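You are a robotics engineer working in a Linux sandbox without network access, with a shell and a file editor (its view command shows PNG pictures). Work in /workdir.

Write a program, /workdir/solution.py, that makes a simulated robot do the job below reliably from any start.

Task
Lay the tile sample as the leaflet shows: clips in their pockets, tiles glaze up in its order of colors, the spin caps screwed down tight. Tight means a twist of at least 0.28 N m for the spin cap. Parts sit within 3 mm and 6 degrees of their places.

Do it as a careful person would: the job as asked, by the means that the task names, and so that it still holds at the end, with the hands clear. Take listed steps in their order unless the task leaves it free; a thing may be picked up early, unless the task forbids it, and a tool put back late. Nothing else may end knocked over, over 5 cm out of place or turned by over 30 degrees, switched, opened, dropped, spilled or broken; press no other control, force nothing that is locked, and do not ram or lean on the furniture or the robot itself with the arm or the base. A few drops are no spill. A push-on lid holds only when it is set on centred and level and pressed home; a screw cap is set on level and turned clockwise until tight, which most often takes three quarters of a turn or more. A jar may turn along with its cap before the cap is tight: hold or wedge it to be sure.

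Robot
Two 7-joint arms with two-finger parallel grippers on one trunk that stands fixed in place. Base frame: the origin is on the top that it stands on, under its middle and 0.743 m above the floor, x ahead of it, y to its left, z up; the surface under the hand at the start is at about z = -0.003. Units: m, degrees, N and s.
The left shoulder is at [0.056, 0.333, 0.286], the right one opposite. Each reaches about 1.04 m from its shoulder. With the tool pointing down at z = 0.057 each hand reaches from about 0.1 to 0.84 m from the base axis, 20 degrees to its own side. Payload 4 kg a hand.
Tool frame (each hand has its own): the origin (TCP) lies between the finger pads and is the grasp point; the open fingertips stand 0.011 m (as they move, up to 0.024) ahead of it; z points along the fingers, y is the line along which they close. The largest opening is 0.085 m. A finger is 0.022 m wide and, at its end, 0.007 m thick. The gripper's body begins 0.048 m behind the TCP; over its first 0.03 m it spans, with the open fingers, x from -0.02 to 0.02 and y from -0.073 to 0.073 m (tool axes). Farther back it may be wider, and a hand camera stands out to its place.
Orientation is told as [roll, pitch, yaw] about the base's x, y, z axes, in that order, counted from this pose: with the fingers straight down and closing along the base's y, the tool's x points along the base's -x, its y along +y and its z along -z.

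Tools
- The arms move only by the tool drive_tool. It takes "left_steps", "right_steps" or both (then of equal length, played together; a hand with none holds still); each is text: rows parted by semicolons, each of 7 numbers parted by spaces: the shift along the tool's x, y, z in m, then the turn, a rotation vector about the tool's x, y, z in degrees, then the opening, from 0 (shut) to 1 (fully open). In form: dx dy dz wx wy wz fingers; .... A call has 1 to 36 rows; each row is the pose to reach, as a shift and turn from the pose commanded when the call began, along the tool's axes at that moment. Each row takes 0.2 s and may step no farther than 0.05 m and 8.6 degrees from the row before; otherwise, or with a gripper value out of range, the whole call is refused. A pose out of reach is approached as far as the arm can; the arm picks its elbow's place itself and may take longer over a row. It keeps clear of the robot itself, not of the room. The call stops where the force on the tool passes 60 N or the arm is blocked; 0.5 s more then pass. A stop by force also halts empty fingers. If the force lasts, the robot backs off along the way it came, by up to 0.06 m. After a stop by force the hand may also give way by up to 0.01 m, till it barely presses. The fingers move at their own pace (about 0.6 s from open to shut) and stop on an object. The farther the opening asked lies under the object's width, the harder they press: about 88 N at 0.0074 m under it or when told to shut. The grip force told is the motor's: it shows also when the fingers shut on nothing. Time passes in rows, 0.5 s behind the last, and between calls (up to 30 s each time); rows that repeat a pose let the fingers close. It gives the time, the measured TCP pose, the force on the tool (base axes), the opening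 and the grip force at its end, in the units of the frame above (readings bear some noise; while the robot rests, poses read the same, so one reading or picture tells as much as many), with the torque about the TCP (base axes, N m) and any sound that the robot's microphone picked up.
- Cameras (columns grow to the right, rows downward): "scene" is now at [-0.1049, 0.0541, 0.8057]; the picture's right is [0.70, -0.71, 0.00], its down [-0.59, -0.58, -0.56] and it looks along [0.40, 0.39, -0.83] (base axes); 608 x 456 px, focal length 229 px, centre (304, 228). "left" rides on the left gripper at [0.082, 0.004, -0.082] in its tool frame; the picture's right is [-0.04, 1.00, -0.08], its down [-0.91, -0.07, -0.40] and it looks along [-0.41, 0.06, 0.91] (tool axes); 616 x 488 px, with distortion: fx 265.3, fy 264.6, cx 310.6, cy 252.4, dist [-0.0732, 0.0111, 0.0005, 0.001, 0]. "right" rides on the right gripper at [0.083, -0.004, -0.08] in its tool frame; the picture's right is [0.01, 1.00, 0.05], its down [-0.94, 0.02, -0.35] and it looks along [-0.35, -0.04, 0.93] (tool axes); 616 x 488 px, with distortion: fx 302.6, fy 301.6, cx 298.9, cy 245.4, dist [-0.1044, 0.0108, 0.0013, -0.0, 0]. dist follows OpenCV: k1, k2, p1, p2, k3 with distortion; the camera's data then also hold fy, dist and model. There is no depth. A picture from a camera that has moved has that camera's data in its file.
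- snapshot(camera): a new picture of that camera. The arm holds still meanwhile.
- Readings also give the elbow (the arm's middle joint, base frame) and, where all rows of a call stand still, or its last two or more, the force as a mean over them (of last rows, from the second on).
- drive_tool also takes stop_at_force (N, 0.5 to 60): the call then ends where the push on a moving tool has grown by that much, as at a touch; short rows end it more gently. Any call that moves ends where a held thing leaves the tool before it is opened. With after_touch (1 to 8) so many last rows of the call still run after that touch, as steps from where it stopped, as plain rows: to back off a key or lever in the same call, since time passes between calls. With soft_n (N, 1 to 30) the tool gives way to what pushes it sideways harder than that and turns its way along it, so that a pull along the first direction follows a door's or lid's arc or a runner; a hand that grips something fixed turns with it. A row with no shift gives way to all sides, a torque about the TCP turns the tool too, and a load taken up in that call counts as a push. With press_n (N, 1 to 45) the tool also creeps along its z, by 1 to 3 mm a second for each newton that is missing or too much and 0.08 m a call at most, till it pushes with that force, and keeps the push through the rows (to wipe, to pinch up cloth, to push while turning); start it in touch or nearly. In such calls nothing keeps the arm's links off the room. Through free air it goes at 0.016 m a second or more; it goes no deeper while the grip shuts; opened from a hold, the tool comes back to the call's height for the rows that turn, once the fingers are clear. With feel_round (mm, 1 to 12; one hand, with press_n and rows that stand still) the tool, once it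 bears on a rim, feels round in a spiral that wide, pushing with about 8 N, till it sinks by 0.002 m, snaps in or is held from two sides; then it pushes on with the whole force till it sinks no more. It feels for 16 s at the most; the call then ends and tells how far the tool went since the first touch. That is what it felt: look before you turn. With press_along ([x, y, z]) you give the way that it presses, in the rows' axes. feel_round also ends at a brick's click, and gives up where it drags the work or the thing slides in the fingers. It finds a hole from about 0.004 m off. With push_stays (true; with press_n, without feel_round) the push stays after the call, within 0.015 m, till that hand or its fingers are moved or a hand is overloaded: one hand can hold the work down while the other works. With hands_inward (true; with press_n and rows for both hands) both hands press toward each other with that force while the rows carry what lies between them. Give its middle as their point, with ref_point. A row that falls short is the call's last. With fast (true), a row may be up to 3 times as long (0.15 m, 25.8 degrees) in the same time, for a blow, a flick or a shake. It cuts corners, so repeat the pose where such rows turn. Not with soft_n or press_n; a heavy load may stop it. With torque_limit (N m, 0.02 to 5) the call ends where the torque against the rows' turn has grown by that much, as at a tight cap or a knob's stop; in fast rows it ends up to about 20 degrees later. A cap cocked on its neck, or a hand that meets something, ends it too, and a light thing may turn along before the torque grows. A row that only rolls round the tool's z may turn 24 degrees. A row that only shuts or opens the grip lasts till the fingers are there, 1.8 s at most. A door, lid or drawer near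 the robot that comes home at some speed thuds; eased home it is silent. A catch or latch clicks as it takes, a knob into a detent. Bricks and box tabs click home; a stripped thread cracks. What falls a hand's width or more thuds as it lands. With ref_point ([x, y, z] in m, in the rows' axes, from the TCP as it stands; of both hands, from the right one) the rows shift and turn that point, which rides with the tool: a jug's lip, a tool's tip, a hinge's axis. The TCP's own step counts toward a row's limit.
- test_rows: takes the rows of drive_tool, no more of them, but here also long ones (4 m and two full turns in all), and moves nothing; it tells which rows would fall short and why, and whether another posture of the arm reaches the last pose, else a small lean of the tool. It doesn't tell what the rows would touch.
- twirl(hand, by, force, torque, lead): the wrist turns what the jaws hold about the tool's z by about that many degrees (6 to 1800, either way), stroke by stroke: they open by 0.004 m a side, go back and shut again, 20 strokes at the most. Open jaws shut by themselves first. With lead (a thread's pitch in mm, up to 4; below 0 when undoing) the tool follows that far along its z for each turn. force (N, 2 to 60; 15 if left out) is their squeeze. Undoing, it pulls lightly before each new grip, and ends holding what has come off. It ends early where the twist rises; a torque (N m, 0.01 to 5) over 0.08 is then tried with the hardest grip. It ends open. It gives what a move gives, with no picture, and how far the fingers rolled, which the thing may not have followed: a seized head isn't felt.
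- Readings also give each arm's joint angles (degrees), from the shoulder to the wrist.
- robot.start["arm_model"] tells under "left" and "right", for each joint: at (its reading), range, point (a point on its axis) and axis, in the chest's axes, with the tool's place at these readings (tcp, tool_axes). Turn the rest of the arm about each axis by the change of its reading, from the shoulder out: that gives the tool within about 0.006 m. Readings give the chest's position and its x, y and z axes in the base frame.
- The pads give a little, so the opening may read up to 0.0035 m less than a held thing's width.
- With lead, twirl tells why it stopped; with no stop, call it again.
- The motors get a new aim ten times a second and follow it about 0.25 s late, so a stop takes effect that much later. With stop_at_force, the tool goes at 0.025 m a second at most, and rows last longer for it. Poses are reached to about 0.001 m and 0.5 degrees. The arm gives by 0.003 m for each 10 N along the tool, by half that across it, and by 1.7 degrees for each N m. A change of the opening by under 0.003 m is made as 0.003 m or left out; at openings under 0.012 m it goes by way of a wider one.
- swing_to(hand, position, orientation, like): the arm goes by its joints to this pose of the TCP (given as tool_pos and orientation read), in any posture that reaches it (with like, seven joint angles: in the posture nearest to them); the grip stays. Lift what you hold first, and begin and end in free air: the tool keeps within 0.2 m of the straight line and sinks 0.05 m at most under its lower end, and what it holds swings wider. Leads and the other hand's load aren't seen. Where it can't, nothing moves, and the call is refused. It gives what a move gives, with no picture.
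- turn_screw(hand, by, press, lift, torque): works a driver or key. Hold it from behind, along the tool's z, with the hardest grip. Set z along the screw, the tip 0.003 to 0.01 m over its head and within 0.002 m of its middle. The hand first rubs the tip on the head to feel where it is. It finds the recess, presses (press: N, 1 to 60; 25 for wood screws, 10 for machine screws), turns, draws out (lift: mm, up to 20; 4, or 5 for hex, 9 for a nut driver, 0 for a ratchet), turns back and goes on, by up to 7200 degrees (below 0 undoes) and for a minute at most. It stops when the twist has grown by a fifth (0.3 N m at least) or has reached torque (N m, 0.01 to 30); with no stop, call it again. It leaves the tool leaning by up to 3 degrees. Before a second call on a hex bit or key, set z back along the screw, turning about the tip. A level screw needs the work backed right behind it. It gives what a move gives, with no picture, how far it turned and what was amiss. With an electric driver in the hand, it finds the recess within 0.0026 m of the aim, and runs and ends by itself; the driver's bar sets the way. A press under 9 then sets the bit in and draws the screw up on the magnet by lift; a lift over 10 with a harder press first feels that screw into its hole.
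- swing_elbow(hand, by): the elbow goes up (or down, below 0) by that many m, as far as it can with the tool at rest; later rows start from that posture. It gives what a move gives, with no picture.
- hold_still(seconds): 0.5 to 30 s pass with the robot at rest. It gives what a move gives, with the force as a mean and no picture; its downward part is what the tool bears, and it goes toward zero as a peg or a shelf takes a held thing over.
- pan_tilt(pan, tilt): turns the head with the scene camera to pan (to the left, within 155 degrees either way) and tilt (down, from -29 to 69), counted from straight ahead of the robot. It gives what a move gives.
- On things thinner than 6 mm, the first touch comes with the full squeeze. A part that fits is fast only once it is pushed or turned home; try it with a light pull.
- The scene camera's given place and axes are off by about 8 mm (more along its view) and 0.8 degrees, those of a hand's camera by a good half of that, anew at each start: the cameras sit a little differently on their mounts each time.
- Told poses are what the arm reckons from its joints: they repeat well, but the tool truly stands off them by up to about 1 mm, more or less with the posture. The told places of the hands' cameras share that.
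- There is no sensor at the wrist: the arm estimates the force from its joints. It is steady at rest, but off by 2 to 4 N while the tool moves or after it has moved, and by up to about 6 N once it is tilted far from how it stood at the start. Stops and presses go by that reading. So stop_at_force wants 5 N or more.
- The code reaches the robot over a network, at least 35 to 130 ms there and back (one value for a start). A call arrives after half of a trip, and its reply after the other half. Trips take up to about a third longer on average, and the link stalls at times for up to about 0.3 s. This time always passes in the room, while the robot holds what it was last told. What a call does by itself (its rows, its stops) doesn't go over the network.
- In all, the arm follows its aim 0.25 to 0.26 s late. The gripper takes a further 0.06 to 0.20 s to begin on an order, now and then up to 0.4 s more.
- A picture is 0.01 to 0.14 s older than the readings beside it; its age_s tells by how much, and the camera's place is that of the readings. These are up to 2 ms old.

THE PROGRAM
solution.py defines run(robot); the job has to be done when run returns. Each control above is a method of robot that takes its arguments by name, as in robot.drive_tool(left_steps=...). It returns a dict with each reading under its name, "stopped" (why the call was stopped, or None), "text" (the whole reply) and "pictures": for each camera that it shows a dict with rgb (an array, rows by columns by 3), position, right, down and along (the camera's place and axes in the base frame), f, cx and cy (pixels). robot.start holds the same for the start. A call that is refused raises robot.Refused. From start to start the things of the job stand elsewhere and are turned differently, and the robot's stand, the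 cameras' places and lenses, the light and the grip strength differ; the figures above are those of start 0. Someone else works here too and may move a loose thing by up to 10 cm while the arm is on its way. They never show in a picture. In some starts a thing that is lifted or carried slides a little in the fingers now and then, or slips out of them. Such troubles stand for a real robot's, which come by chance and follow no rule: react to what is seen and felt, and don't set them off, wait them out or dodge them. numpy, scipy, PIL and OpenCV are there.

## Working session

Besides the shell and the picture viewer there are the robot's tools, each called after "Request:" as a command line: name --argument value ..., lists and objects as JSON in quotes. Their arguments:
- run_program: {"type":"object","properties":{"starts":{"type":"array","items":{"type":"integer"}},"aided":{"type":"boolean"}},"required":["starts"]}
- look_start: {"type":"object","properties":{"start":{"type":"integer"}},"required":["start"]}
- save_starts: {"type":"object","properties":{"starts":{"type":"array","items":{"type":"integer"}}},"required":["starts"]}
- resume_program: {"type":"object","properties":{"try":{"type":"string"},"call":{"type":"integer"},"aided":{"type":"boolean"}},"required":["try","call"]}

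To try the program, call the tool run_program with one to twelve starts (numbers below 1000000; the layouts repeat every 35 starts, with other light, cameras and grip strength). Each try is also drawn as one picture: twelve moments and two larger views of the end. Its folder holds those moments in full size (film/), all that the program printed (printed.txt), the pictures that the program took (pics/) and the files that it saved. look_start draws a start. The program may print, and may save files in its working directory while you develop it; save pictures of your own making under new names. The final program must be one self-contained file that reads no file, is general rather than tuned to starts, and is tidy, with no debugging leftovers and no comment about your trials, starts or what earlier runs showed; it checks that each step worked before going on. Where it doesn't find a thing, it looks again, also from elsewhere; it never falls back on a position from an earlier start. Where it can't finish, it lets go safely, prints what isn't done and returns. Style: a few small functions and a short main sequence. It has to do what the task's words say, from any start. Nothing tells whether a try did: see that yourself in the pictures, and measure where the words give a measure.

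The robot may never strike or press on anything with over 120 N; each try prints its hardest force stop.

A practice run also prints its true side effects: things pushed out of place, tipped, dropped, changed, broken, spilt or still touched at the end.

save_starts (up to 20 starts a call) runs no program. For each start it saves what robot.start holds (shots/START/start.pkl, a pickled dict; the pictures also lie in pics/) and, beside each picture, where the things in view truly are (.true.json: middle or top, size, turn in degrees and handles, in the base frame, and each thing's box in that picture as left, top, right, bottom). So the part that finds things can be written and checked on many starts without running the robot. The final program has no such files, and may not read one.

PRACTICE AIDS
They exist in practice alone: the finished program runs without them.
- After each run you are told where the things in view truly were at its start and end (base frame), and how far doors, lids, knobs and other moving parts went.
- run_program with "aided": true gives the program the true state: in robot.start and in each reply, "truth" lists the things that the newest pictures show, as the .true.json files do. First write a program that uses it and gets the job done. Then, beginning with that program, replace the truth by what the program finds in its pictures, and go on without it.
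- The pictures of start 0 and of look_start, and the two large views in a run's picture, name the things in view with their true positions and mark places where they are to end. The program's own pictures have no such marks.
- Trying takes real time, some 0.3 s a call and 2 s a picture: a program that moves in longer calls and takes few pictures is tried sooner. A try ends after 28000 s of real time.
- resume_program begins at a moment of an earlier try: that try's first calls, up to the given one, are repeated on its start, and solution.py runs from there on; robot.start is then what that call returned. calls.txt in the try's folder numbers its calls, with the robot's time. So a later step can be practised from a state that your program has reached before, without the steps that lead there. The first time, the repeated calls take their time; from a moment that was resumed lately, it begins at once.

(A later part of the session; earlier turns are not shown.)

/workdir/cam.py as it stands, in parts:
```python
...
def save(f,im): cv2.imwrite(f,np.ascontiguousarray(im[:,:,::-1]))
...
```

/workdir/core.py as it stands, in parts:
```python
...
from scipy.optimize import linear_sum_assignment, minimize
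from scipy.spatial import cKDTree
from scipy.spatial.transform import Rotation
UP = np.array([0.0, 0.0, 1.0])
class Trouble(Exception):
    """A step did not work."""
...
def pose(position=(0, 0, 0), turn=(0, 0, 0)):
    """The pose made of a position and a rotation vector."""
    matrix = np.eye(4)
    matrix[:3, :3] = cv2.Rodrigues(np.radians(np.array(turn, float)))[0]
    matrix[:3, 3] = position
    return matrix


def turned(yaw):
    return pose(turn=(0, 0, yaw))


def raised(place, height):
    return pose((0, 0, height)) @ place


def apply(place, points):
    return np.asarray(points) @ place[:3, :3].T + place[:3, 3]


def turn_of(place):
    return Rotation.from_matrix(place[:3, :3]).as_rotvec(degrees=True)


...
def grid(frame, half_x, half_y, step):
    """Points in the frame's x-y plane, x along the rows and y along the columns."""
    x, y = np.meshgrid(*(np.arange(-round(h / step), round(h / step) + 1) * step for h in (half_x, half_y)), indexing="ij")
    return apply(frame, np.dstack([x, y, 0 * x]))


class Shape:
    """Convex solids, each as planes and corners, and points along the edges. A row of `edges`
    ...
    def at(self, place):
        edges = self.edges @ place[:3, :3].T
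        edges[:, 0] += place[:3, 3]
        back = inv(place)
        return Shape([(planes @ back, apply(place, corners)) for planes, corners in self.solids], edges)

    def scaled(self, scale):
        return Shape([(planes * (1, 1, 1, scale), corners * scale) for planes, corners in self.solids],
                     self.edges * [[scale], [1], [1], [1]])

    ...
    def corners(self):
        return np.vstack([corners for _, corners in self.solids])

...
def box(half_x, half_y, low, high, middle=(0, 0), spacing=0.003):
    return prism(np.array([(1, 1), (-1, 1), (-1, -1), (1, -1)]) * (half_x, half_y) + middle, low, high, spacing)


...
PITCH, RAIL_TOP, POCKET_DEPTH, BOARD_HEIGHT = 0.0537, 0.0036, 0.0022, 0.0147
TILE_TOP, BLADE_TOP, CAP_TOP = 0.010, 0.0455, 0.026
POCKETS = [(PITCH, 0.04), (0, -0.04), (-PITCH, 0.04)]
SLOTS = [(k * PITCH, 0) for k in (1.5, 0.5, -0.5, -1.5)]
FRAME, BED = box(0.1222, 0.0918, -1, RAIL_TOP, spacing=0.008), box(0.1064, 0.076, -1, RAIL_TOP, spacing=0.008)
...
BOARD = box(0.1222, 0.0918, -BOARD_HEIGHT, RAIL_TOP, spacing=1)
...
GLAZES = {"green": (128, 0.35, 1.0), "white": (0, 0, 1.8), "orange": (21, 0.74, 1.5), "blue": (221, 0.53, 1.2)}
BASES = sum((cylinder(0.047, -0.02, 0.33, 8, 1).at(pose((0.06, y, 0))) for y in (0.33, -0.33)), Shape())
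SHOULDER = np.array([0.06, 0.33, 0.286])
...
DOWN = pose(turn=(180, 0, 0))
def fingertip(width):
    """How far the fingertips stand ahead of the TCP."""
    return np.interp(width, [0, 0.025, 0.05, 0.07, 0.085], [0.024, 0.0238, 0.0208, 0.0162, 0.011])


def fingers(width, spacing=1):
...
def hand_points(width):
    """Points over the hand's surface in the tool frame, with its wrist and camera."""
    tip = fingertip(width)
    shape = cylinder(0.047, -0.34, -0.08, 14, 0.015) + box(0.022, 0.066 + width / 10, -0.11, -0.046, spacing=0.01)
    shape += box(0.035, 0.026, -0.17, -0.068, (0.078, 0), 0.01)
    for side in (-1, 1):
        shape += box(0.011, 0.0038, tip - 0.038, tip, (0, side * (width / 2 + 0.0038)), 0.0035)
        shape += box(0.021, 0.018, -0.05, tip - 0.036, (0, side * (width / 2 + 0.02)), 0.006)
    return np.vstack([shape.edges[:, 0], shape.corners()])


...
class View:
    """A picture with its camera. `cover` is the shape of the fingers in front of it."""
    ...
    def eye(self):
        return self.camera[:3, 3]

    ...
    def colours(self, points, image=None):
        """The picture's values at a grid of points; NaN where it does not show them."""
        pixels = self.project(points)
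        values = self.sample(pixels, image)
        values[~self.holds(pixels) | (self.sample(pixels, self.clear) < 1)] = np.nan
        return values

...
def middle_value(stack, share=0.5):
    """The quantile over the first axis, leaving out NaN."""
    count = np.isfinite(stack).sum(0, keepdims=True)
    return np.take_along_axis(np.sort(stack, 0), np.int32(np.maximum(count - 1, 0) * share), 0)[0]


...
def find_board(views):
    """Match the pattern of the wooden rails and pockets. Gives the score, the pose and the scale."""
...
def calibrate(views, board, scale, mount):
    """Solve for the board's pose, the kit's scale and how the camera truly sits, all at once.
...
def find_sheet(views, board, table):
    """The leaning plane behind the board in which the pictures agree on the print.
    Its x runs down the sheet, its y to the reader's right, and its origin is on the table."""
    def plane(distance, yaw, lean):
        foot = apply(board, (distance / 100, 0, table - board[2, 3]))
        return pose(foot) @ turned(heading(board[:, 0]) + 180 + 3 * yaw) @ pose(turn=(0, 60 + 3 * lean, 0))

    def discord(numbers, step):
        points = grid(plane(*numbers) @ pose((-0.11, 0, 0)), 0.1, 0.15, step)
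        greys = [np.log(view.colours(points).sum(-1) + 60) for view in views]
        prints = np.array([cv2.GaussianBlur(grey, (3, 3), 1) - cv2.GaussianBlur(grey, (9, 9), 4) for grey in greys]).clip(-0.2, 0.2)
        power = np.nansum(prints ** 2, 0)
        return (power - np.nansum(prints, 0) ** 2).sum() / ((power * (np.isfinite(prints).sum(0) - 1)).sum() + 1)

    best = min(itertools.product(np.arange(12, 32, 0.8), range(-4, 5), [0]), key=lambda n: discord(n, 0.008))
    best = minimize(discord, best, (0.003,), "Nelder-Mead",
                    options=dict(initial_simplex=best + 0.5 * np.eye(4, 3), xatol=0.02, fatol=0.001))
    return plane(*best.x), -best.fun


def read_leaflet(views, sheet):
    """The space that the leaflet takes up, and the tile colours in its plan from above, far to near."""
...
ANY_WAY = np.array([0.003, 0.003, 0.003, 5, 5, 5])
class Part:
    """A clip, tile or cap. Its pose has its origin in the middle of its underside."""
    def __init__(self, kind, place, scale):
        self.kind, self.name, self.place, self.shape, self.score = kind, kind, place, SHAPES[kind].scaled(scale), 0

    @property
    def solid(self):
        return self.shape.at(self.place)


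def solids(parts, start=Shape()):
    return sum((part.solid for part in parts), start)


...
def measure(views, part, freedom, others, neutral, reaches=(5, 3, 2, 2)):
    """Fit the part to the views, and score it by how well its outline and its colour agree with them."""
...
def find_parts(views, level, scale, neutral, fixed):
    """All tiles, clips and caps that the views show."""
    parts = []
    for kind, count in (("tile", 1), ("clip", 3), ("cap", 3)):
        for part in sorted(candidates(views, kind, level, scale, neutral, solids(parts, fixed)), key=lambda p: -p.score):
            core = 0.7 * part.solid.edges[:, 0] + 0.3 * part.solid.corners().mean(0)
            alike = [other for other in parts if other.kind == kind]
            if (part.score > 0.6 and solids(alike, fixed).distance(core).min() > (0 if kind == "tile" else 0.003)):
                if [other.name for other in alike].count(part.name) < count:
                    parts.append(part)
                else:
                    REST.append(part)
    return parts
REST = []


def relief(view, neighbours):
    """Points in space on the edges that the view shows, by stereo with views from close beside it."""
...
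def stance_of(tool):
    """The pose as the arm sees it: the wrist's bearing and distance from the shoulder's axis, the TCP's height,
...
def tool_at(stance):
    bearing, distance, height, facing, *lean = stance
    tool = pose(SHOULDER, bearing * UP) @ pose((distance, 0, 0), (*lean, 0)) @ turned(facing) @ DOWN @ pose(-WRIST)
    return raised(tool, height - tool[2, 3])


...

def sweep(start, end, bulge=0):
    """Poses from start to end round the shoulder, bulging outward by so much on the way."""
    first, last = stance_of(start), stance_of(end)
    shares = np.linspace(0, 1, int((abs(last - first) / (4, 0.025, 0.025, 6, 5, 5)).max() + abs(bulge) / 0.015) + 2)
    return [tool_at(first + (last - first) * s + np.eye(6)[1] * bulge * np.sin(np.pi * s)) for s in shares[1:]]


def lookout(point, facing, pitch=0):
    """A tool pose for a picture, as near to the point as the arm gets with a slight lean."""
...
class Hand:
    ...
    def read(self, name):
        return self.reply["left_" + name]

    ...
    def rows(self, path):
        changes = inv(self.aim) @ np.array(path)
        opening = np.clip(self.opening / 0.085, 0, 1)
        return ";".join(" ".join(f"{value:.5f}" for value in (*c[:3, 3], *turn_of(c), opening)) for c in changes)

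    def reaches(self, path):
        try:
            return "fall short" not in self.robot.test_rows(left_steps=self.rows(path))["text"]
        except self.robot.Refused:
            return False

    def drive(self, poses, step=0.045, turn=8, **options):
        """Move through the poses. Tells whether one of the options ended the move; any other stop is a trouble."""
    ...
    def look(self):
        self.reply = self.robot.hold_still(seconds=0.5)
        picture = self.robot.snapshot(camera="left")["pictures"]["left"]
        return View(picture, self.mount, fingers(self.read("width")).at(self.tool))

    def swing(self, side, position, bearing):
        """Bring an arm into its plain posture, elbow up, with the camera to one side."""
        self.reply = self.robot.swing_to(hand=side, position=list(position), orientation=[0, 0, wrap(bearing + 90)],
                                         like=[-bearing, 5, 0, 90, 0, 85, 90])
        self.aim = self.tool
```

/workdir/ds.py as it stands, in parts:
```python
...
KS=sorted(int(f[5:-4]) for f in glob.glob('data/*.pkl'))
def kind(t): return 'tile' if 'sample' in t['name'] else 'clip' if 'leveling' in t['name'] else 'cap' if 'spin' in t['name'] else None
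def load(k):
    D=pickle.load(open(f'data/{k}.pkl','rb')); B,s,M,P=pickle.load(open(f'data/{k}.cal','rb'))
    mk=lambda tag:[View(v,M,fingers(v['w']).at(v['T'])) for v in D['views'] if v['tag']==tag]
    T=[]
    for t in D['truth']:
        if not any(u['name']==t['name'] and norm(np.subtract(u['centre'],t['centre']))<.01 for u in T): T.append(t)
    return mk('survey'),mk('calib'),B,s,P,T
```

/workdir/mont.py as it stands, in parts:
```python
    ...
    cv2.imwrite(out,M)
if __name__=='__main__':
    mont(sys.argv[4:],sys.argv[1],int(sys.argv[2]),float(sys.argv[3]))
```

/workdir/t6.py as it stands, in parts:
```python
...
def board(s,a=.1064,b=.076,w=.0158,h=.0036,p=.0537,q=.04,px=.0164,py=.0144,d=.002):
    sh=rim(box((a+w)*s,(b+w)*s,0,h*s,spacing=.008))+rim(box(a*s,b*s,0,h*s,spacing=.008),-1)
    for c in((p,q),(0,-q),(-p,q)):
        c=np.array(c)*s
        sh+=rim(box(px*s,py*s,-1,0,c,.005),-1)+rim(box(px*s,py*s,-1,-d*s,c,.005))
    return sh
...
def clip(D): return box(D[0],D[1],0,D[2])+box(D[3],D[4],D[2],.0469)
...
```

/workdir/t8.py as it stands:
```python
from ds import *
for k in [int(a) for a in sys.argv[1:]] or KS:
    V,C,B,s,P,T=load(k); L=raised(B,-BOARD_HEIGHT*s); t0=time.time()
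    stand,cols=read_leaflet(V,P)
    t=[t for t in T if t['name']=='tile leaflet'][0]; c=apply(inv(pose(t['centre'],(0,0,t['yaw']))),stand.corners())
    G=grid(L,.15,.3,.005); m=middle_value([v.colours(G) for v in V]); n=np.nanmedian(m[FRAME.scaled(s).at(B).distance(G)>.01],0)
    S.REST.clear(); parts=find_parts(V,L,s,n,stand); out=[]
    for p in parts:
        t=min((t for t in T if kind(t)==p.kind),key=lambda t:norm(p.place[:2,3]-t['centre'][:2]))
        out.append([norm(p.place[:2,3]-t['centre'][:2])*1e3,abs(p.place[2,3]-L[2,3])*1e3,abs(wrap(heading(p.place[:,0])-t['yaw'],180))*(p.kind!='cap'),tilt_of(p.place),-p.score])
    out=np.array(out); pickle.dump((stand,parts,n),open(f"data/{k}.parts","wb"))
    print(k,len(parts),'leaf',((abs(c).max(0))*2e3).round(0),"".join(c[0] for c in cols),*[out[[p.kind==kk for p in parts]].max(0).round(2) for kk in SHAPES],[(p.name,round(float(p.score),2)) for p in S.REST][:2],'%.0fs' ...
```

View /workdir/v/a.png

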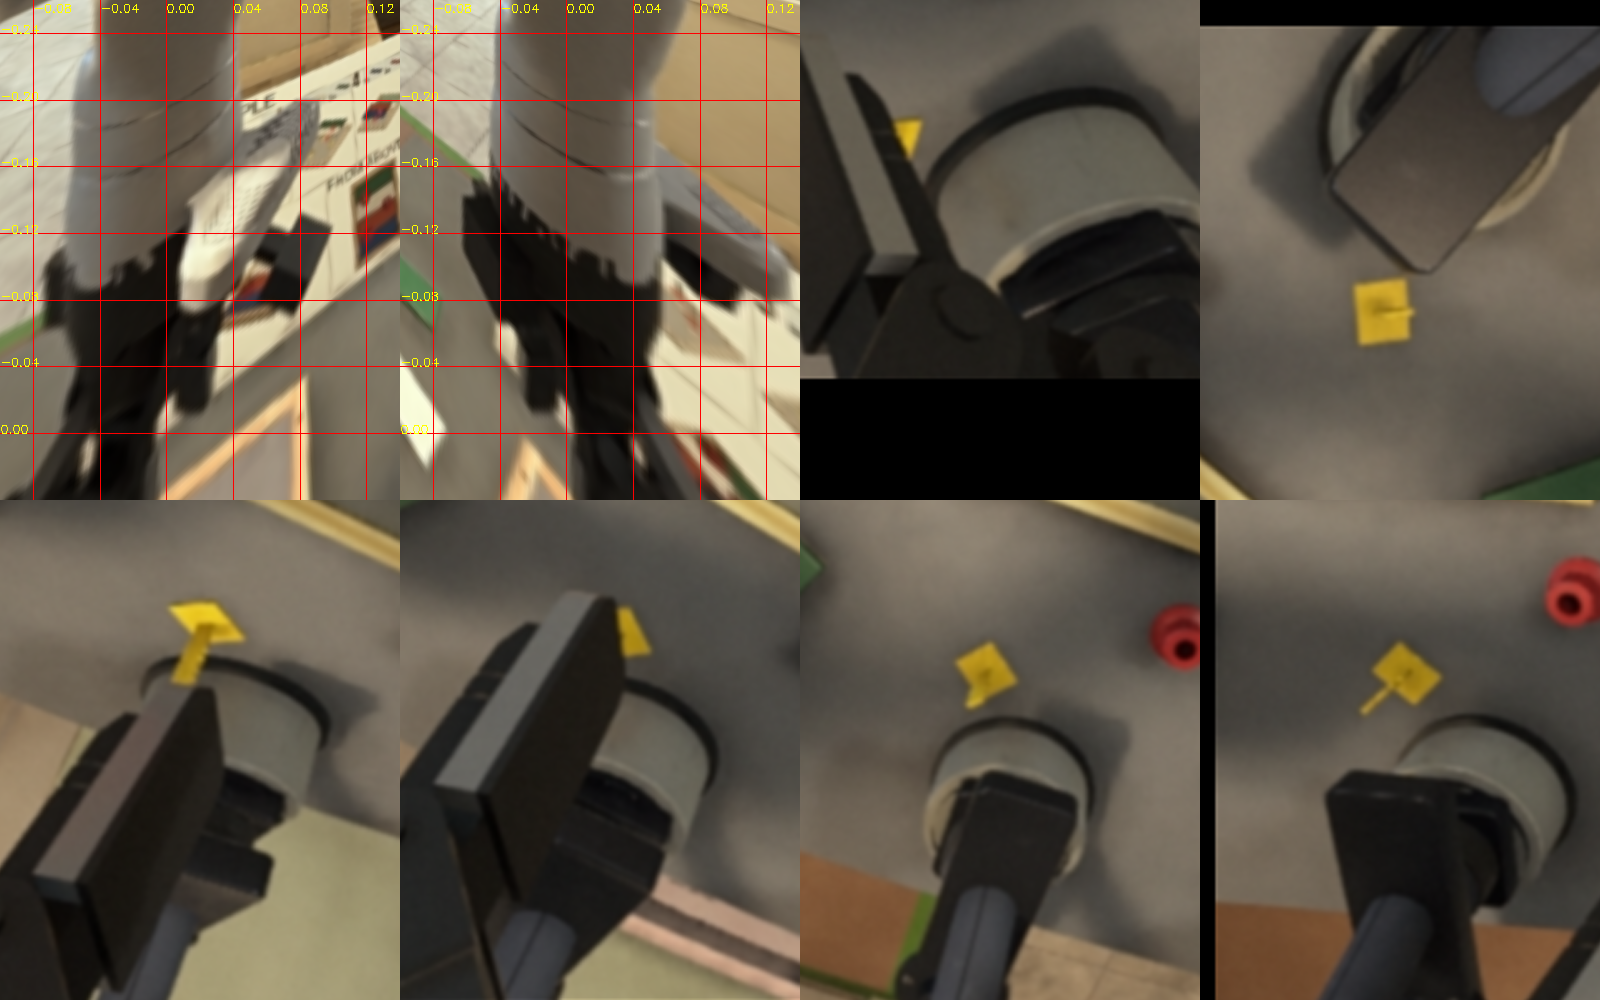

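```bash
cd /workdir && python - <<'E'
import re
def sub(f,a,b):
    s=open(f).read(); assert a in s,(f,a); open(f,'w').write(s.replace(a,b))
sub('src/b_models.py',"    shape += box(0.035, 0.026, -0.17, -0.068, (0.078, 0), 0.01)\n",
"    shape += box(0.022, 0.022, -0.115, -0.07, (0.087, 0), 0.01) + box(0.018, 0.048, -0.18, -0.135, (0.058, 0), 0.01)\n")
sub('src/e_parts.py','''            if (part.score > 0.6 and solids(alike, fixed).distance(core).min() > (0 if kind == "tile" else 0.003)):
                if [other.name for other in alike].count(part.name) < count:
                    parts.append(part)
                else:
                    REST.append(part)
    return parts
REST = []
''','''            apart = solids(alike, fixed).distance(core).min() > (0 if kind == "tile" else 0.003)
            if part.score > 0.6 and apart and [other.name for other in alike].count(part.name) < count:
                parts.append(part)
    return parts
''')
sub('src/f_hand.py','''def sweep(start, end, bulge=0):
    """Poses from start to end round the shoulder, bulging outward by so much on the way."""
    first, last = stance_of(start), stance_of(end)
    shares = np.linspace(0, 1, int((abs(last - first) / (4, 0.025, 0.025, 6, 5, 5)).max() + abs(bulge) / 0.015) + 2)
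    return [tool_at(first + (last - first) * s + np.eye(6)[1] * bulge * np.sin(np.pi * s)) for s in shares[1:]]
''','''def sweep(start, end, bulge=0, arch=0):
    """Poses from start to end round the shoulder, bulging outward and arching upward on the way."""
    first, last = stance_of(start), stance_of(end)
    count = int((abs(last - first) / (2.5, 0.02, 0.02, 4.5, 4, 4)).max() + np.hypot(bulge, arch) / 0.015) + 1
    return [tool_at(first + (last - first) * np.sin(phase / 2) ** 2 + np.array([0, bulge, arch, 0, 0, 0]) * np.sin(phase))
            for phase in np.linspace(0, np.pi, count + 1)[1:]]
''')
sub('src/f_hand.py','''self.rows(path))["text"]''','''self.rows(path[::-(len(path) // 36 + 1)][::-1]))["text"]''')
sub('t8.py',"S.REST.clear(); ","")
sub('t8.py',"[(p.name,round(float(p.score),2)) for p in S.REST][:2],","")
E
cat > src/g_bench.py <<'E'
# ---------------------------------------------------------------- the work place and ways through it

class Seat:
    """Where a part of that name belongs, and the part once it is there."""

    def __init__(self, name, place):
        self.name, self.place, self.part, self.done = name, place, None, False


class Bench:
    """What is known of the work place: the board, the seats, the parts and what else stands around."""

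    def __init__(self):
        self.board, self.scale, self.neutral = np.eye(4), 1, None
        self.stand, self.clutter = Shape(), cKDTree(np.zeros((0, 3)))
        self.seats, self.parts, self.mishaps = [], [], []

    @property
    def table(self):
        return raised(self.board, -BOARD_HEIGHT * self.scale)

    @property
    def laid(self):
        return [seat.part for seat in self.seats if seat.part]

    def others(self, part=None):
        return solids([other for other in self.parts if other is not part], self.stand)

    def room(self, points, part):
        """How far each point lies from everything but the part, up to 0.1."""
        shape = self.others(part) + BASES + BOARD.scaled(self.scale).at(self.board)
        low, high = points.min(0) - 0.1, points.max(0) + 0.1
        near = Shape(solid for solid in shape.solids if (solid[1].max(0) > low).all() and (solid[1].min(0) < high).all())
        return np.minimum(near.distance(points), self.clutter.query(points, distance_upper_bound=0.1)[0]).clip(max=0.1)

    def slack(self, tool, opening, part=None):
        """The share of the wanted clearance that the hand has; the fingertips need less than its body."""
        local = hand_points(round(opening, 3))
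        points = apply(tool, local)
        room = np.minimum(self.room(points, part), points[:, 2] - self.table[2, 3] + 0.003)
        return min(1, (room / np.interp(local[:, 2], (-0.07, -0.02), (0.025, 0.005))).min())


def route(hand, bench, goal):
    """The lowest way to the goal that keeps the hand and its load clear of things; None if there is none."""
    def slack(tool):
        points = apply(tool, hand_points(round(hand.opening, 3))[::3])
        if hand.load:
            points = np.vstack([points, apply(tool @ hand.hold, hand.load.skin)])
        return min(bench.room(points, hand.load).min(), points[:, 2].min() - bench.table[2, 3])

    for margin in (0.022, 0.008):
        margin = min(margin, 0.8 * slack(hand.aim), 0.8 * max(slack(goal), 0.003)) - 0.001
        for arch, bulge in itertools.product((0, 0.03, 0.06, 0.1, 0.16, 0.24, 0.32), (0, 0.07, -0.07, -0.15)):
            path = sweep(hand.aim, goal, bulge, arch)
            if all(slack(tool) > margin for tool in path) and hand.reaches(path):
                log('route', len(path), arch, bulge, round(margin, 3)) if arch or bulge else 0 #D
                return path
    return None


def travel(hand, bench, goal):
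    path = route(hand, bench, goal)
    if not path:
        raise Trouble("there is no clear way for the hand")
    hand.drive(path)


def tour(hand, bench, stops):
    """Visit the stops that can be reached, each a point over the board, a facing and a pitch, and look from each."""
    for point, facing, pitch in stops:
        path = route(hand, bench, lookout(apply(bench.board, point), facing, pitch))
        if path:
            hand.drive(path)
            yield hand.look()


# ---------------------------------------------------------------- looking over the work place

SPOTS = [(0.1, 0), (0.1, 0.26), (-0.15, 0.26), (-0.12, 0), (-0.1, -0.24), (0.1, -0.26)]
OVERVIEW = [((*spot, 0.33), -80, 0) for spot in SPOTS] + [((*spot, 0.33), 80, 0) for spot in SPOTS[::-1]]
CLOSE_UPS = [(height * UP, facing, pitch) for height, facing, pitch in (
    (0.2, 80, 0), (0.1, 80, 0), (0.12, 60, 20), (0.14, 80, -20), (0.13, 0, 0), (0.14, -80, -20), (0.12, -60, 20), (0.1, -80, 0))]


def get_ready(robot, hand, bench):
    """Raise both hands, park the right one, and bring the left one over the board."""
    rises = {side: np.linspace(0, robot.start[side + "_tool_pos"][2] - 0.4, 9)[1:] for side in ("left", "right")}
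    robot.drive_tool(**{side + "_steps": ";".join(f"0 0 {z:.4f} 0 0 0 1" for z in rises[side]) for side in rises})
    hand.swing("right", (0.2, -0.62, 0.4), -64)
    pan, tilt = robot.start["head pan, tilt"]
    for bearing, glance in ((60, 0), (-30, 25), (90, -25)):
        score, bench.board, bench.scale = find_board([View(robot.snapshot(camera="scene")["pictures"]["scene"])])
        log('scene', score, bench.board[:3, 3]) #D
        if score > 0.5:
            above = lookout(bench.board[:3, 3] + 0.39 * UP, -90)
            return hand.swing("left", above[:3, 3], stance_of(above)[0])
        hand.swing("left", tool_at([bearing, 0.35, 0.4, -90, 0, 0])[:3, 3], bearing)
        robot.pan_tilt(pan=pan + glance, tilt=tilt)
    raise Trouble("the board is not to be seen")


def learn_board(hand, bench, views):
    bench.board, bench.scale, hand.mount, share = calibrate(views, bench.board, bench.scale, hand.mount)
    log('calibrated', share, d6(bench.board), bench.scale) #D
    if share < 0.7:
        raise Trouble("the board cannot be measured")


def learn_seats(bench, views):
    """Read the leaflet, and list the seats in the order of its steps."""
    def seat(name, spot, height):
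        return Seat(name, bench.board @ pose(np.array([*spot, height]) * bench.scale, 90 * UP))

    bench.stand, colours = read_leaflet(views, find_sheet(views, bench.board, bench.table[2, 3]))
    log(colours) #D
    bench.seats = ([seat("clip", spot, -POCKET_DEPTH) for spot in POCKETS]
                   + [seat(colour + " tile", spot, 0) for colour, spot in zip(colours, SLOTS)]
                   + [seat("cap", spot, TILE_TOP) for spot in POCKETS])


def learn_clutter(bench, clouds):
    """Keep the points that two stops agree on and that belong neither to the table nor to the kit."""
    clouds = [cloud[cloud[:, 2] > bench.table[2, 3] + 0.02] for cloud in clouds]
    points = np.unique(np.round(np.vstack(clouds) / 0.004), axis=0) * 0.004
    votes = sum(cKDTree(cloud).query(points)[0] < 0.008 for cloud in clouds)
    kit = solids(bench.parts, BOARD.scaled(bench.scale).at(bench.board))
    apart = np.minimum(kit.distance(points), kit.distance(points - 0.02 * UP))
    bench.clutter = cKDTree(points[(votes > 1) & (apart > 0.022) & (bench.stand.distance(points) > 0.015)])


def learn_parts(bench, views):
    """Strike off the parts that have left their seats, and find the loose ones."""
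    for seat in bench.seats:
        if seat.part:
            seen = Part(seat.part.kind, seat.part.place, bench.scale)
            measure(views, seen, ANY_WAY / 3, bench.others(seat.part), bench.neutral)
            log('laid', seen.name, round(seen.score, 2), d6(inv(seat.part.place) @ seen.place)) #D
    bench.parts = bench.laid + find_parts(views, bench.table, bench.scale, bench.neutral, solids(bench.laid, bench.stand))
    for p in bench.parts: log(' part', p.name, round(p.score, 2), d6(p.place)) if p not in bench.laid else 0 #D


def survey(hand, bench):
    """Measure the board, read the leaflet, and find the parts and the things to keep clear of."""
    stereo = [(view, [hand.look_from(shift) for shift in ((0.03, 0, 0), (-0.03, 0.03, 0))])
              for view in tour(hand, bench, OVERVIEW)]
    views = [view for view, _ in stereo]
    _, bench.board, bench.scale = find_board(views)
    learn_board(hand, bench, views)
    learn_seats(bench, views)
    learn_board(hand, bench, views + list(tour(hand, bench, CLOSE_UPS)))
    learn_seats(bench, views)
    around = grid(bench.table, 0.15, 0.3, 0.005)
    mosaic = middle_value([view.colours(around) for view in views])
    bench.neutral = np.nanmedian(mosaic[FRAME.scaled(bench.scale).at(bench.board).distance(around) > 0.01], 0)
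    learn_parts(bench, views)
    for view in itertools.chain(*(neighbours for _, neighbours in stereo)):
        view.camera = view.told @ hand.mount
    learn_clutter(bench, [relief(view, neighbours) for view, neighbours in stereo])


E
cat > src/h_plan.py <<'E'
# ---------------------------------------------------------------- choosing grips

STROKE = 120
BACK = pose(-0.07 * UP)


class Grip:
    """A way to take a part: `hold` is the part's pose in the tool frame."""

    def __init__(self, part, hold, width, cost):
        self.part, self.hold, self.width, self.cost = part, hold, width, cost
        self.opening = width + (0.006 if part.kind == "tile" else 0.013)

    def tool(self, place):
        return place @ inv(self.hold)


def pinch(part, scale):
    """Where a part is pinched: a frame at the height of the fingertips' lowest corner, with y along the
    closing line, and the part's width there."""
    width, height = np.multiply({"clip": (0.0025, 0.018), "tile": (0.05, 0.0055), "cap": (0.0272, 0.01)}[part.kind], scale)
    return part.place @ pose(height * UP), width


def strain(tool):
    """How awkward the pose is for the arm."""
    _, distance, _, facing, *lean = stance_of(tool)
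    if not 0.25 < distance < 0.69 or abs(facing) > 135:
        return np.inf
    return (np.interp(distance, (0.25, 0.28, 0.6, 0.69), (1, 0, 0, 2)) + np.interp(abs(facing), (0, 85, 135), (0, 0.1, 4))
            + (norm(lean) / 25) ** 2)


def effort(bench, grip, tools):
    """The cost of having the hand at these poses: strain, nearness to things, and what went wrong there before."""
    cost = max(strain(tool) for tool in tools)
    if cost == np.inf:
        return cost
    slack = min(bench.slack(tool, grip.opening, grip.part) for tool in tools)
    repeats = sum(abs(tools[0] - mishap)[:3, 3].max() < 0.01 and abs(tools[0] - mishap).max() < 0.25 for mishap in bench.mishaps)
    return cost + 8 * (1 - slack) ** 2 + 2 * repeats if slack > 0.1 else np.inf


def grips(bench, part):
    """The ways to take the part from where it is, the easiest first."""
    frame, width = pinch(part, bench.scale)
    shifts = np.arange(-0.04, 0.041, 0.01) if part.kind == "tile" else [0]
    found = []
    for yaw, shift, pitch in itertools.product(range(0, 360, 15 if part.kind == "cap" else 180), shifts, range(-60, 41, 5)):
        rise = 0.011 * (np.cos(np.radians(pitch)) + abs(np.sin(np.radians(pitch))))
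        tool = frame @ turned(yaw) @ pose((shift, 0, rise), (0, pitch, 0)) @ DOWN @ pose((0.011 - fingertip(width)) * UP)
        grip = Grip(part, inv(tool) @ part.place, width, (shift / 0.03) ** 2)
        grip.cost += effort(bench, grip, [tool, tool @ pose(-0.03 * UP), tool @ BACK])
        found.append(grip)
    return sorted((grip for grip in found if grip.cost < np.inf), key=lambda grip: grip.cost)


def stations(grip, goal):
    """The poses that the hand passes to fit the part in at the goal, from the lowest up."""
    if grip.part.kind == "cap":
        return [grip.tool(raised(goal, z) @ turned(-a)) for z, a in ((0, STROKE), (0, STROKE / 2), (0, 0), (0.06, 0))]
    return [grip.tool(raised(goal, z)) for z in (0.01, 0.03, 0.07)]


def plans_to_seat(bench, seat, choices):
    """Ways to bring a part into the seat with one of these grips: the cost, the grip and the part's goal."""
    known = {}
    for grip in choices:
        for yaw in range(0, 360, 15 if grip.part.kind == "cap" else 180):
            goal = seat.place @ turned(yaw)
            key = np.int32(np.round(grip.tool(goal) * 1000)).tobytes()
            if key not in known:
                known[key] = effort(bench, grip, stations(grip, goal))
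            if known[key] < np.inf:
                yield grip.cost + 1.5 * known[key], grip, goal


def free_spots(bench, part):
    """Clear places on the table among the kit, handy for the arm and near the part, the best first."""
    points = grid(bench.table, 0.3, 0.4, 0.02).reshape(-1, 3)
    points = points[Delaunay(bench.extent).find_simplex(points[:, :2]) >= 0]
    size = norm(part.shape.corners()[:, :2], axis=1).max()
    room = np.min([bench.room(points + z * UP, part) for z in (0.005, 0.04, 0.1, 0.16)], 0)
    distance = norm((points - SHOULDER)[:, :2], axis=1)
    cost = (30 * np.maximum(size + 0.05 - room, 0) + np.interp(distance, (0.1, 0.3, 0.55, 0.8), (4, 0, 0, 4))
            + norm(points - part.place[:3, 3], axis=1))
    spots = []
    for point in points[cost.argsort()]:
        if len(spots) < 6 and all(norm(point - spot) > 0.05 for spot in spots):
            spots.append(point)
    return spots


def plans_to_table(bench, choices):
    """Ways to set a part down on the table with one of these grips: the cost, the grip and the part's goal."""
    part = choices[0].part
    for spot, yaw in itertools.product(free_spots(bench, part), range(0, 360, 20)):
        goal = pose(spot, yaw * UP)
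        room = bench.room(apply(goal, part.skin), part).min()
        for grip in choices if room > 0.008 else ():
            cost = effort(bench, grip, [grip.tool(goal), grip.tool(raised(goal, 0.06))])
            if cost < np.inf:
                yield grip.cost + cost + 0.02 / room + norm(spot - part.place[:3, 3]), grip, goal


def onward_cost(bench, seat, grip, goal, onward):
    """The least cost of taking the part from that goal on the table to the seat."""
    costs = [np.inf]
    for cost, later, _ in onward:
        for yaw in range(0, 360, 30 if seat.name == "cap" else 180):
            tool = later.tool(goal @ turned(yaw))
            if cost + strain(tool) < min(costs):
                costs.append(cost + effort(bench, later, [tool, tool @ BACK]))
    return min(costs)


def plans(bench, seat):
    """Ways to get a part to the seat, the best first; some set it down first, to take a better grip."""
    found = []
    for part in bench.parts:
        choices = grips(bench, part) if part.name == seat.name and part not in bench.laid else []
        found += plans_to_seat(bench, seat, choices)
    return sorted(found, key=lambda plan: plan[0])


E
python - <<'E'
import re
def sub(f,a,b):
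    s=open(f).read(); assert a in s,(f,a); open(f,'w').write(s.replace(a,b))
import os; os.chdir('/workdir')
sub('src/a_geo.py',"import cKDTree","import Delaunay, cKDTree")
sub('src/d_board.py',"return plane(*best.x), -best.fun","return plane(*best.x)")
sub('src/e_parts.py','''SHAPES[kind].scaled(scale), 0
''','''SHAPES[kind].scaled(scale), 0
        self.skin = np.vstack([self.shape.edges[:, 0], self.shape.edges[:, 0] * (1, 1, 0)])
''')
sub('src/f_hand.py','''    def swing(self''','''    def look_from(self, shift):
        self.drive([self.aim @ pose(shift)])
        return self.look()

    def swing(self''')
E
cat > src/z_debug.py <<'E'
import pickle, time
np.set_printoptions(suppress=True, precision=1, linewidth=200)
def d6(T): return np.r_[T[:3, 3] * 1000, turn_of(T)]
def log(*a): print(*[round(float(x), 4) if isinstance(x, (float, np.floating)) else x for x in a])
E
cat src/*.py > core.py
cat > t14.py <<'E'
from ds import *
import os
def bench_of(k):
    V,C,B,s,P,T=load(k); b=Bench(); b.board,b.scale=B,s
    b.stand,_=read_leaflet(V,P)
    b.parts=[]
    for t in T:
        if kind(t):
            p=Part(kind(t),pose(t['centre'][:2]+[b.table[2,3]],(0,0,t['yaw'])),s); p.name=t['name'].replace('sample ','') if p.kind=='tile' else p.kind; b.parts.append(p)
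    mk=lambda n,sp,h:Seat(n,B@pose(np.array([*sp,h])*s,90*UP))
    b.seats=[mk('clip',p,-POCKET_DEPTH) for p in POCKETS]+[mk(c+' tile',p,0) for c,p in zip(GLAZES,SLOTS)]+[mk('cap',p,TILE_TOP) for p in POCKETS]
    if k>50:
        if not os.path.exists(f'data/{k}.clouds'):
            D=pickle.load(open(f'data/{k}.pkl','rb')); M=inv(V[0].told)@V[0].camera
            N=[View(v,M,fingers(v['w']).at(v['T'])) for v in D['views'] if v['tag']=='side']
            pickle.dump([relief(v,N[2*i:2*i+2]) for i,v in enumerate(V)],open(f'data/{k}.clouds','wb'))
        learn_clutter(b,pickle.load(open(f'data/{k}.clouds','rb')))
    return b
if __name__=='__main__':
  for k in [int(a) for a in sys.argv[1:]] or KS:
    b=bench_of(k); out=[]; t0=time.time()
    for seat in b.seats:
        P=plans(b,seat)
        if P:
            c,g,goal=P[0]; p=g.part; T=g.tool(np.eye(4)); out.append('%s %.1f/%.1f(%.0f,%.0f)'%(seat.name[:2],g.cost,c,-np.degrees(np.arcsin(T[2,0])),1e3*abs(T[0,3])*(p.kind=='tile')))
        else: p=[p for p in b.parts if p.name==seat.name and p not in b.laid][0]; out.append('%s NONE(%d)'%(seat.name[:2],len(grips(b,p))))
        p.place=seat.place; seat.part=p
    print(k,*out,'%.0fs'%(time.time()-t0),b.clutter.n)
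E
python t14.py
```

```text
0 cl 0.2/0.3(-5,0) cl 1.0/2.6(25,0) cl NONE(0) gr 0.0/0.2(0,0) wh 0.3/0.7(10,2) or 3.0/4.5(25,4) bl 1.0/3.4(25,4) ca 0.0/0.1(-0,0) ca 0.4/1.4(15,0) ca 0.6/1.9(20,0) 12s 0
1 cl 0.0/0.1(-0,0) cl 0.0/0.1(-0,0) cl 0.0/0.1(0,0) gr 0.1/0.2(0,0) wh 0.1/0.2(0,0) or 0.9/1.1(5,1) bl 3.3/5.5(30,35) ca 0.0/0.1(-0,0) ca 0.0/0.1(-0,0) ca 0.0/0.2(-5,0) 21s 0
3 cl 1.3/2.4(20,0) cl 1.7/4.0(30,0) cl 6.8/10.7(40,0) gr 0.0/0.2(-0,0) wh 0.1/0.2(0,0) or 0.3/1.6(10,12) bl 5.7/9.8(40,36) ca 0.0/0.1(-0,0) ca 0.0/0.2(5,0) ca 0.4/1.3(15,0) 16s 0
5 cl 0.0/0.1(0,0) cl 0.0/0.1(0,0) cl 0.1/0.2(0,0) gr 0.8/1.5(-15,13) wh 0.1/0.2(-0,0) or 1.7/3.6(25,4) bl 0.0/0.2(5,1) ca 0.0/0.1(0,0) ca 0.0/0.2(0,0) ca 1.0/1.3(-10,0) 16s 0
8 cl 0.0/0.1(0,0) cl 0.5/0.6(-5,0) cl 2.2/3.2(20,0) gr 1.1/1.4(10,12) wh 0.1/0.2(-0,0) or 0.1/0.2(5,1) bl 0.8/1.8(20,13) ca 0.0/0.1(0,0) ca 0.0/0.1(-0,0) ca 0.1/0.3(5,0) 17s 0
9 cl 0.1/0.2(0,0) cl 0.7/1.4(15,0) cl 1.6/3.2(25,0) gr 0.1/0.3(5,1) wh 0.6/1.0(10,12) or 0.5/2.1(15,12) bl 1.6/5.3(30,5) ca 0.0/0.1(0,0) ca 0.2/0.5(10,0) ca 2.2/4.4(30,0) 11s 0
11 cl 0.0/0.2(-0,0) cl 0.3/0.5(5,0) cl 1.8/4.1(30,0) gr 0.1/0.3(5,1) wh 0.1/0.3(0,0) or 0.1/0.2(-0,0) bl 0.5/2.2(15,13) ca 0.0/0.1(-0,0) ca 0.0/0.2(0,0) ca 0.2/0.5(10,0) 19s 0
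16 cl 0.2/0.6(10,0) cl 1.6/2.7(20,0) cl 2.3/5.3(35,0) gr 0.1/0.2(0,0) wh 0.0/0.2(-0,0) or 0.0/0.2(5,1) bl 0.8/2.2(20,13) ca 0.0/0.1(-0,0) ca 0.0/0.1(-0,0) ca 1.2/2.8(25,0) 14s 0
19 cl 0.0/0.1(0,0) cl 0.0/0.1(0,0) cl 0.0/0.2(0,0) gr 0.1/0.2(0,0) wh 0.3/0.5(5,1) or 2.8/5.7(35,4) bl 1.6/2.6(20,13) ca 0.0/0.1(-0,0) ca 0.0/0.1(0,0) ca 0.0/0.2(0,0) 17s 0
21 cl 0.0/0.2(-0,0) cl 0.1/0.3(5,0) cl 0.6/6.9(-20,0) gr 0.1/0.2(0,0) wh 0.1/0.2(-0,0) or 0.3/1.2(10,12) bl 1.4/4.6(25,4) ca 0.0/0.1(0,0) ca 0.3/0.6(10,0) ca 1.6/3.9(30,0) 11s 0
24 cl 0.0/0.1(-0,0) cl 0.1/0.1(0,0) cl 0.1/0.1(-0,0) gr 3.0/4.6(25,34) wh 0.8/1.4(15,3) or 0.1/0.1(-0,0) bl 0.4/0.7(10,12) ca 0.0/0.1(0,0) ca 0.0/0.1(-0,0) ca 1.2/1.6(-10,0) 15s 0
30 cl 1.6/2.6(20,0) cl 1.4/3.0(25,0) cl 2.2/4.4(30,0) gr 0.5/0.7(-5,11) wh 0.0/0.1(-0,0) or 0.2/0.4(5,11) bl 0.5/1.6(15,13) ca 0.0/0.1(0,0) ca 0.0/0.2(5,0) ca 1.2/1.8(15,0) 14s 0
32 cl 0.0/0.2(-0,0) cl 1.6/2.6(20,0) cl 1.3/2.9(25,0) gr 0.1/0.3(5,1) wh 0.1/0.3(5,1) or 0.1/0.3(5,1) bl 0.3/1.3(10,12) ca 0.0/0.1(0,0) ca 0.0/0.1(0,0) ca 0.0/0.1(-0,0) 20s 0
33 cl 0.0/0.2(-0,0) cl 0.2/0.6(10,0) cl 2.2/4.5(30,0) gr 0.1/0.3(5,1) wh 0.1/0.3(0,0) or 0.5/1.6(15,13) bl 2.9/6.6(30,35) ca 0.0/0.1(-0,0) ca 0.1/0.3(5,0) ca 2.1/4.4(30,0) 13s 0
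54 cl 0.0/0.1(0,0) cl 1.0/1.6(15,0) cl NONE(9) gr 0.1/0.2(0,0) wh 0.3/0.5(5,1) or 2.8/5.7(35,4) bl 8.0/9.0(20,13) ca 0.0/0.1(-0,0) ca 0.0/0.1(0,0) ca 0.0/0.2(0,0) 21s 8882
59 cl 0.0/0.1(-0,0) cl 0.1/0.1(0,0) cl 5.4/6.0(15,0) gr 3.0/4.6(25,34) wh 0.8/1.4(15,3) or 0.1/0.1(-0,0) bl 0.7/0.8(5,21) ca 0.0/0.1(0,0) ca 0.0/0.1(-0,0) ca 3.6/5.2(25,0) 16s 8905
67 cl 0.0/0.2(-0,0) cl 1.6/2.6(20,0) cl 1.3/2.8(25,0) gr 0.1/0.3(5,1) wh 0.1/0.3(5,1) or 0.1/0.3(5,1) bl 0.3/1.3(10,12) ca 0.0/0.1(0,0) ca 0.0/0.1(-0,0) ca 0.6/0.9(10,0) 25s 2458
```

```bash
cd /workdir && cat > t15.py <<'E'
from t14 import *
ims=[]
for k in(54,59,67):
    b=bench_of(k); V,C,B,s,P,T=load(k); L=b.table; pts=b.clutter.data; pts=pts[pts[:,2].argsort()]
    im=np.nan_to_num(middle_value([v.colours(grid(L@turned(180),.5,.56,.002)) for v in V])).astype(np.uint8)
    for x,y,z in apply(inv(L),pts): cv2.circle(im,(int((.56-y)/.002),int((.5-x)/.002)),1,cv2.applyColorMap(np.uint8([[255-min(255,z*850)]]),cv2.COLORMAP_JET)[0,0].tolist(),-1)
    side=np.full((200,im.shape[1],3),255,np.uint8)
    for x,y,z in pts[norm(pts[:,:2],axis=1)<.15]:
        cv2.circle(side,(int(140+x*1000),int(190-z*1000)),1,(0,0,0),-1); cv2.circle(side,(int(420+y*1000),int(190-z*1000)),1,(0,0,0),-1)
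    ims.append(np.vstack([im,side]))
save('v/a.png',mgrid(ims,3))
E
python t15.py
```

```text
(no output)
```

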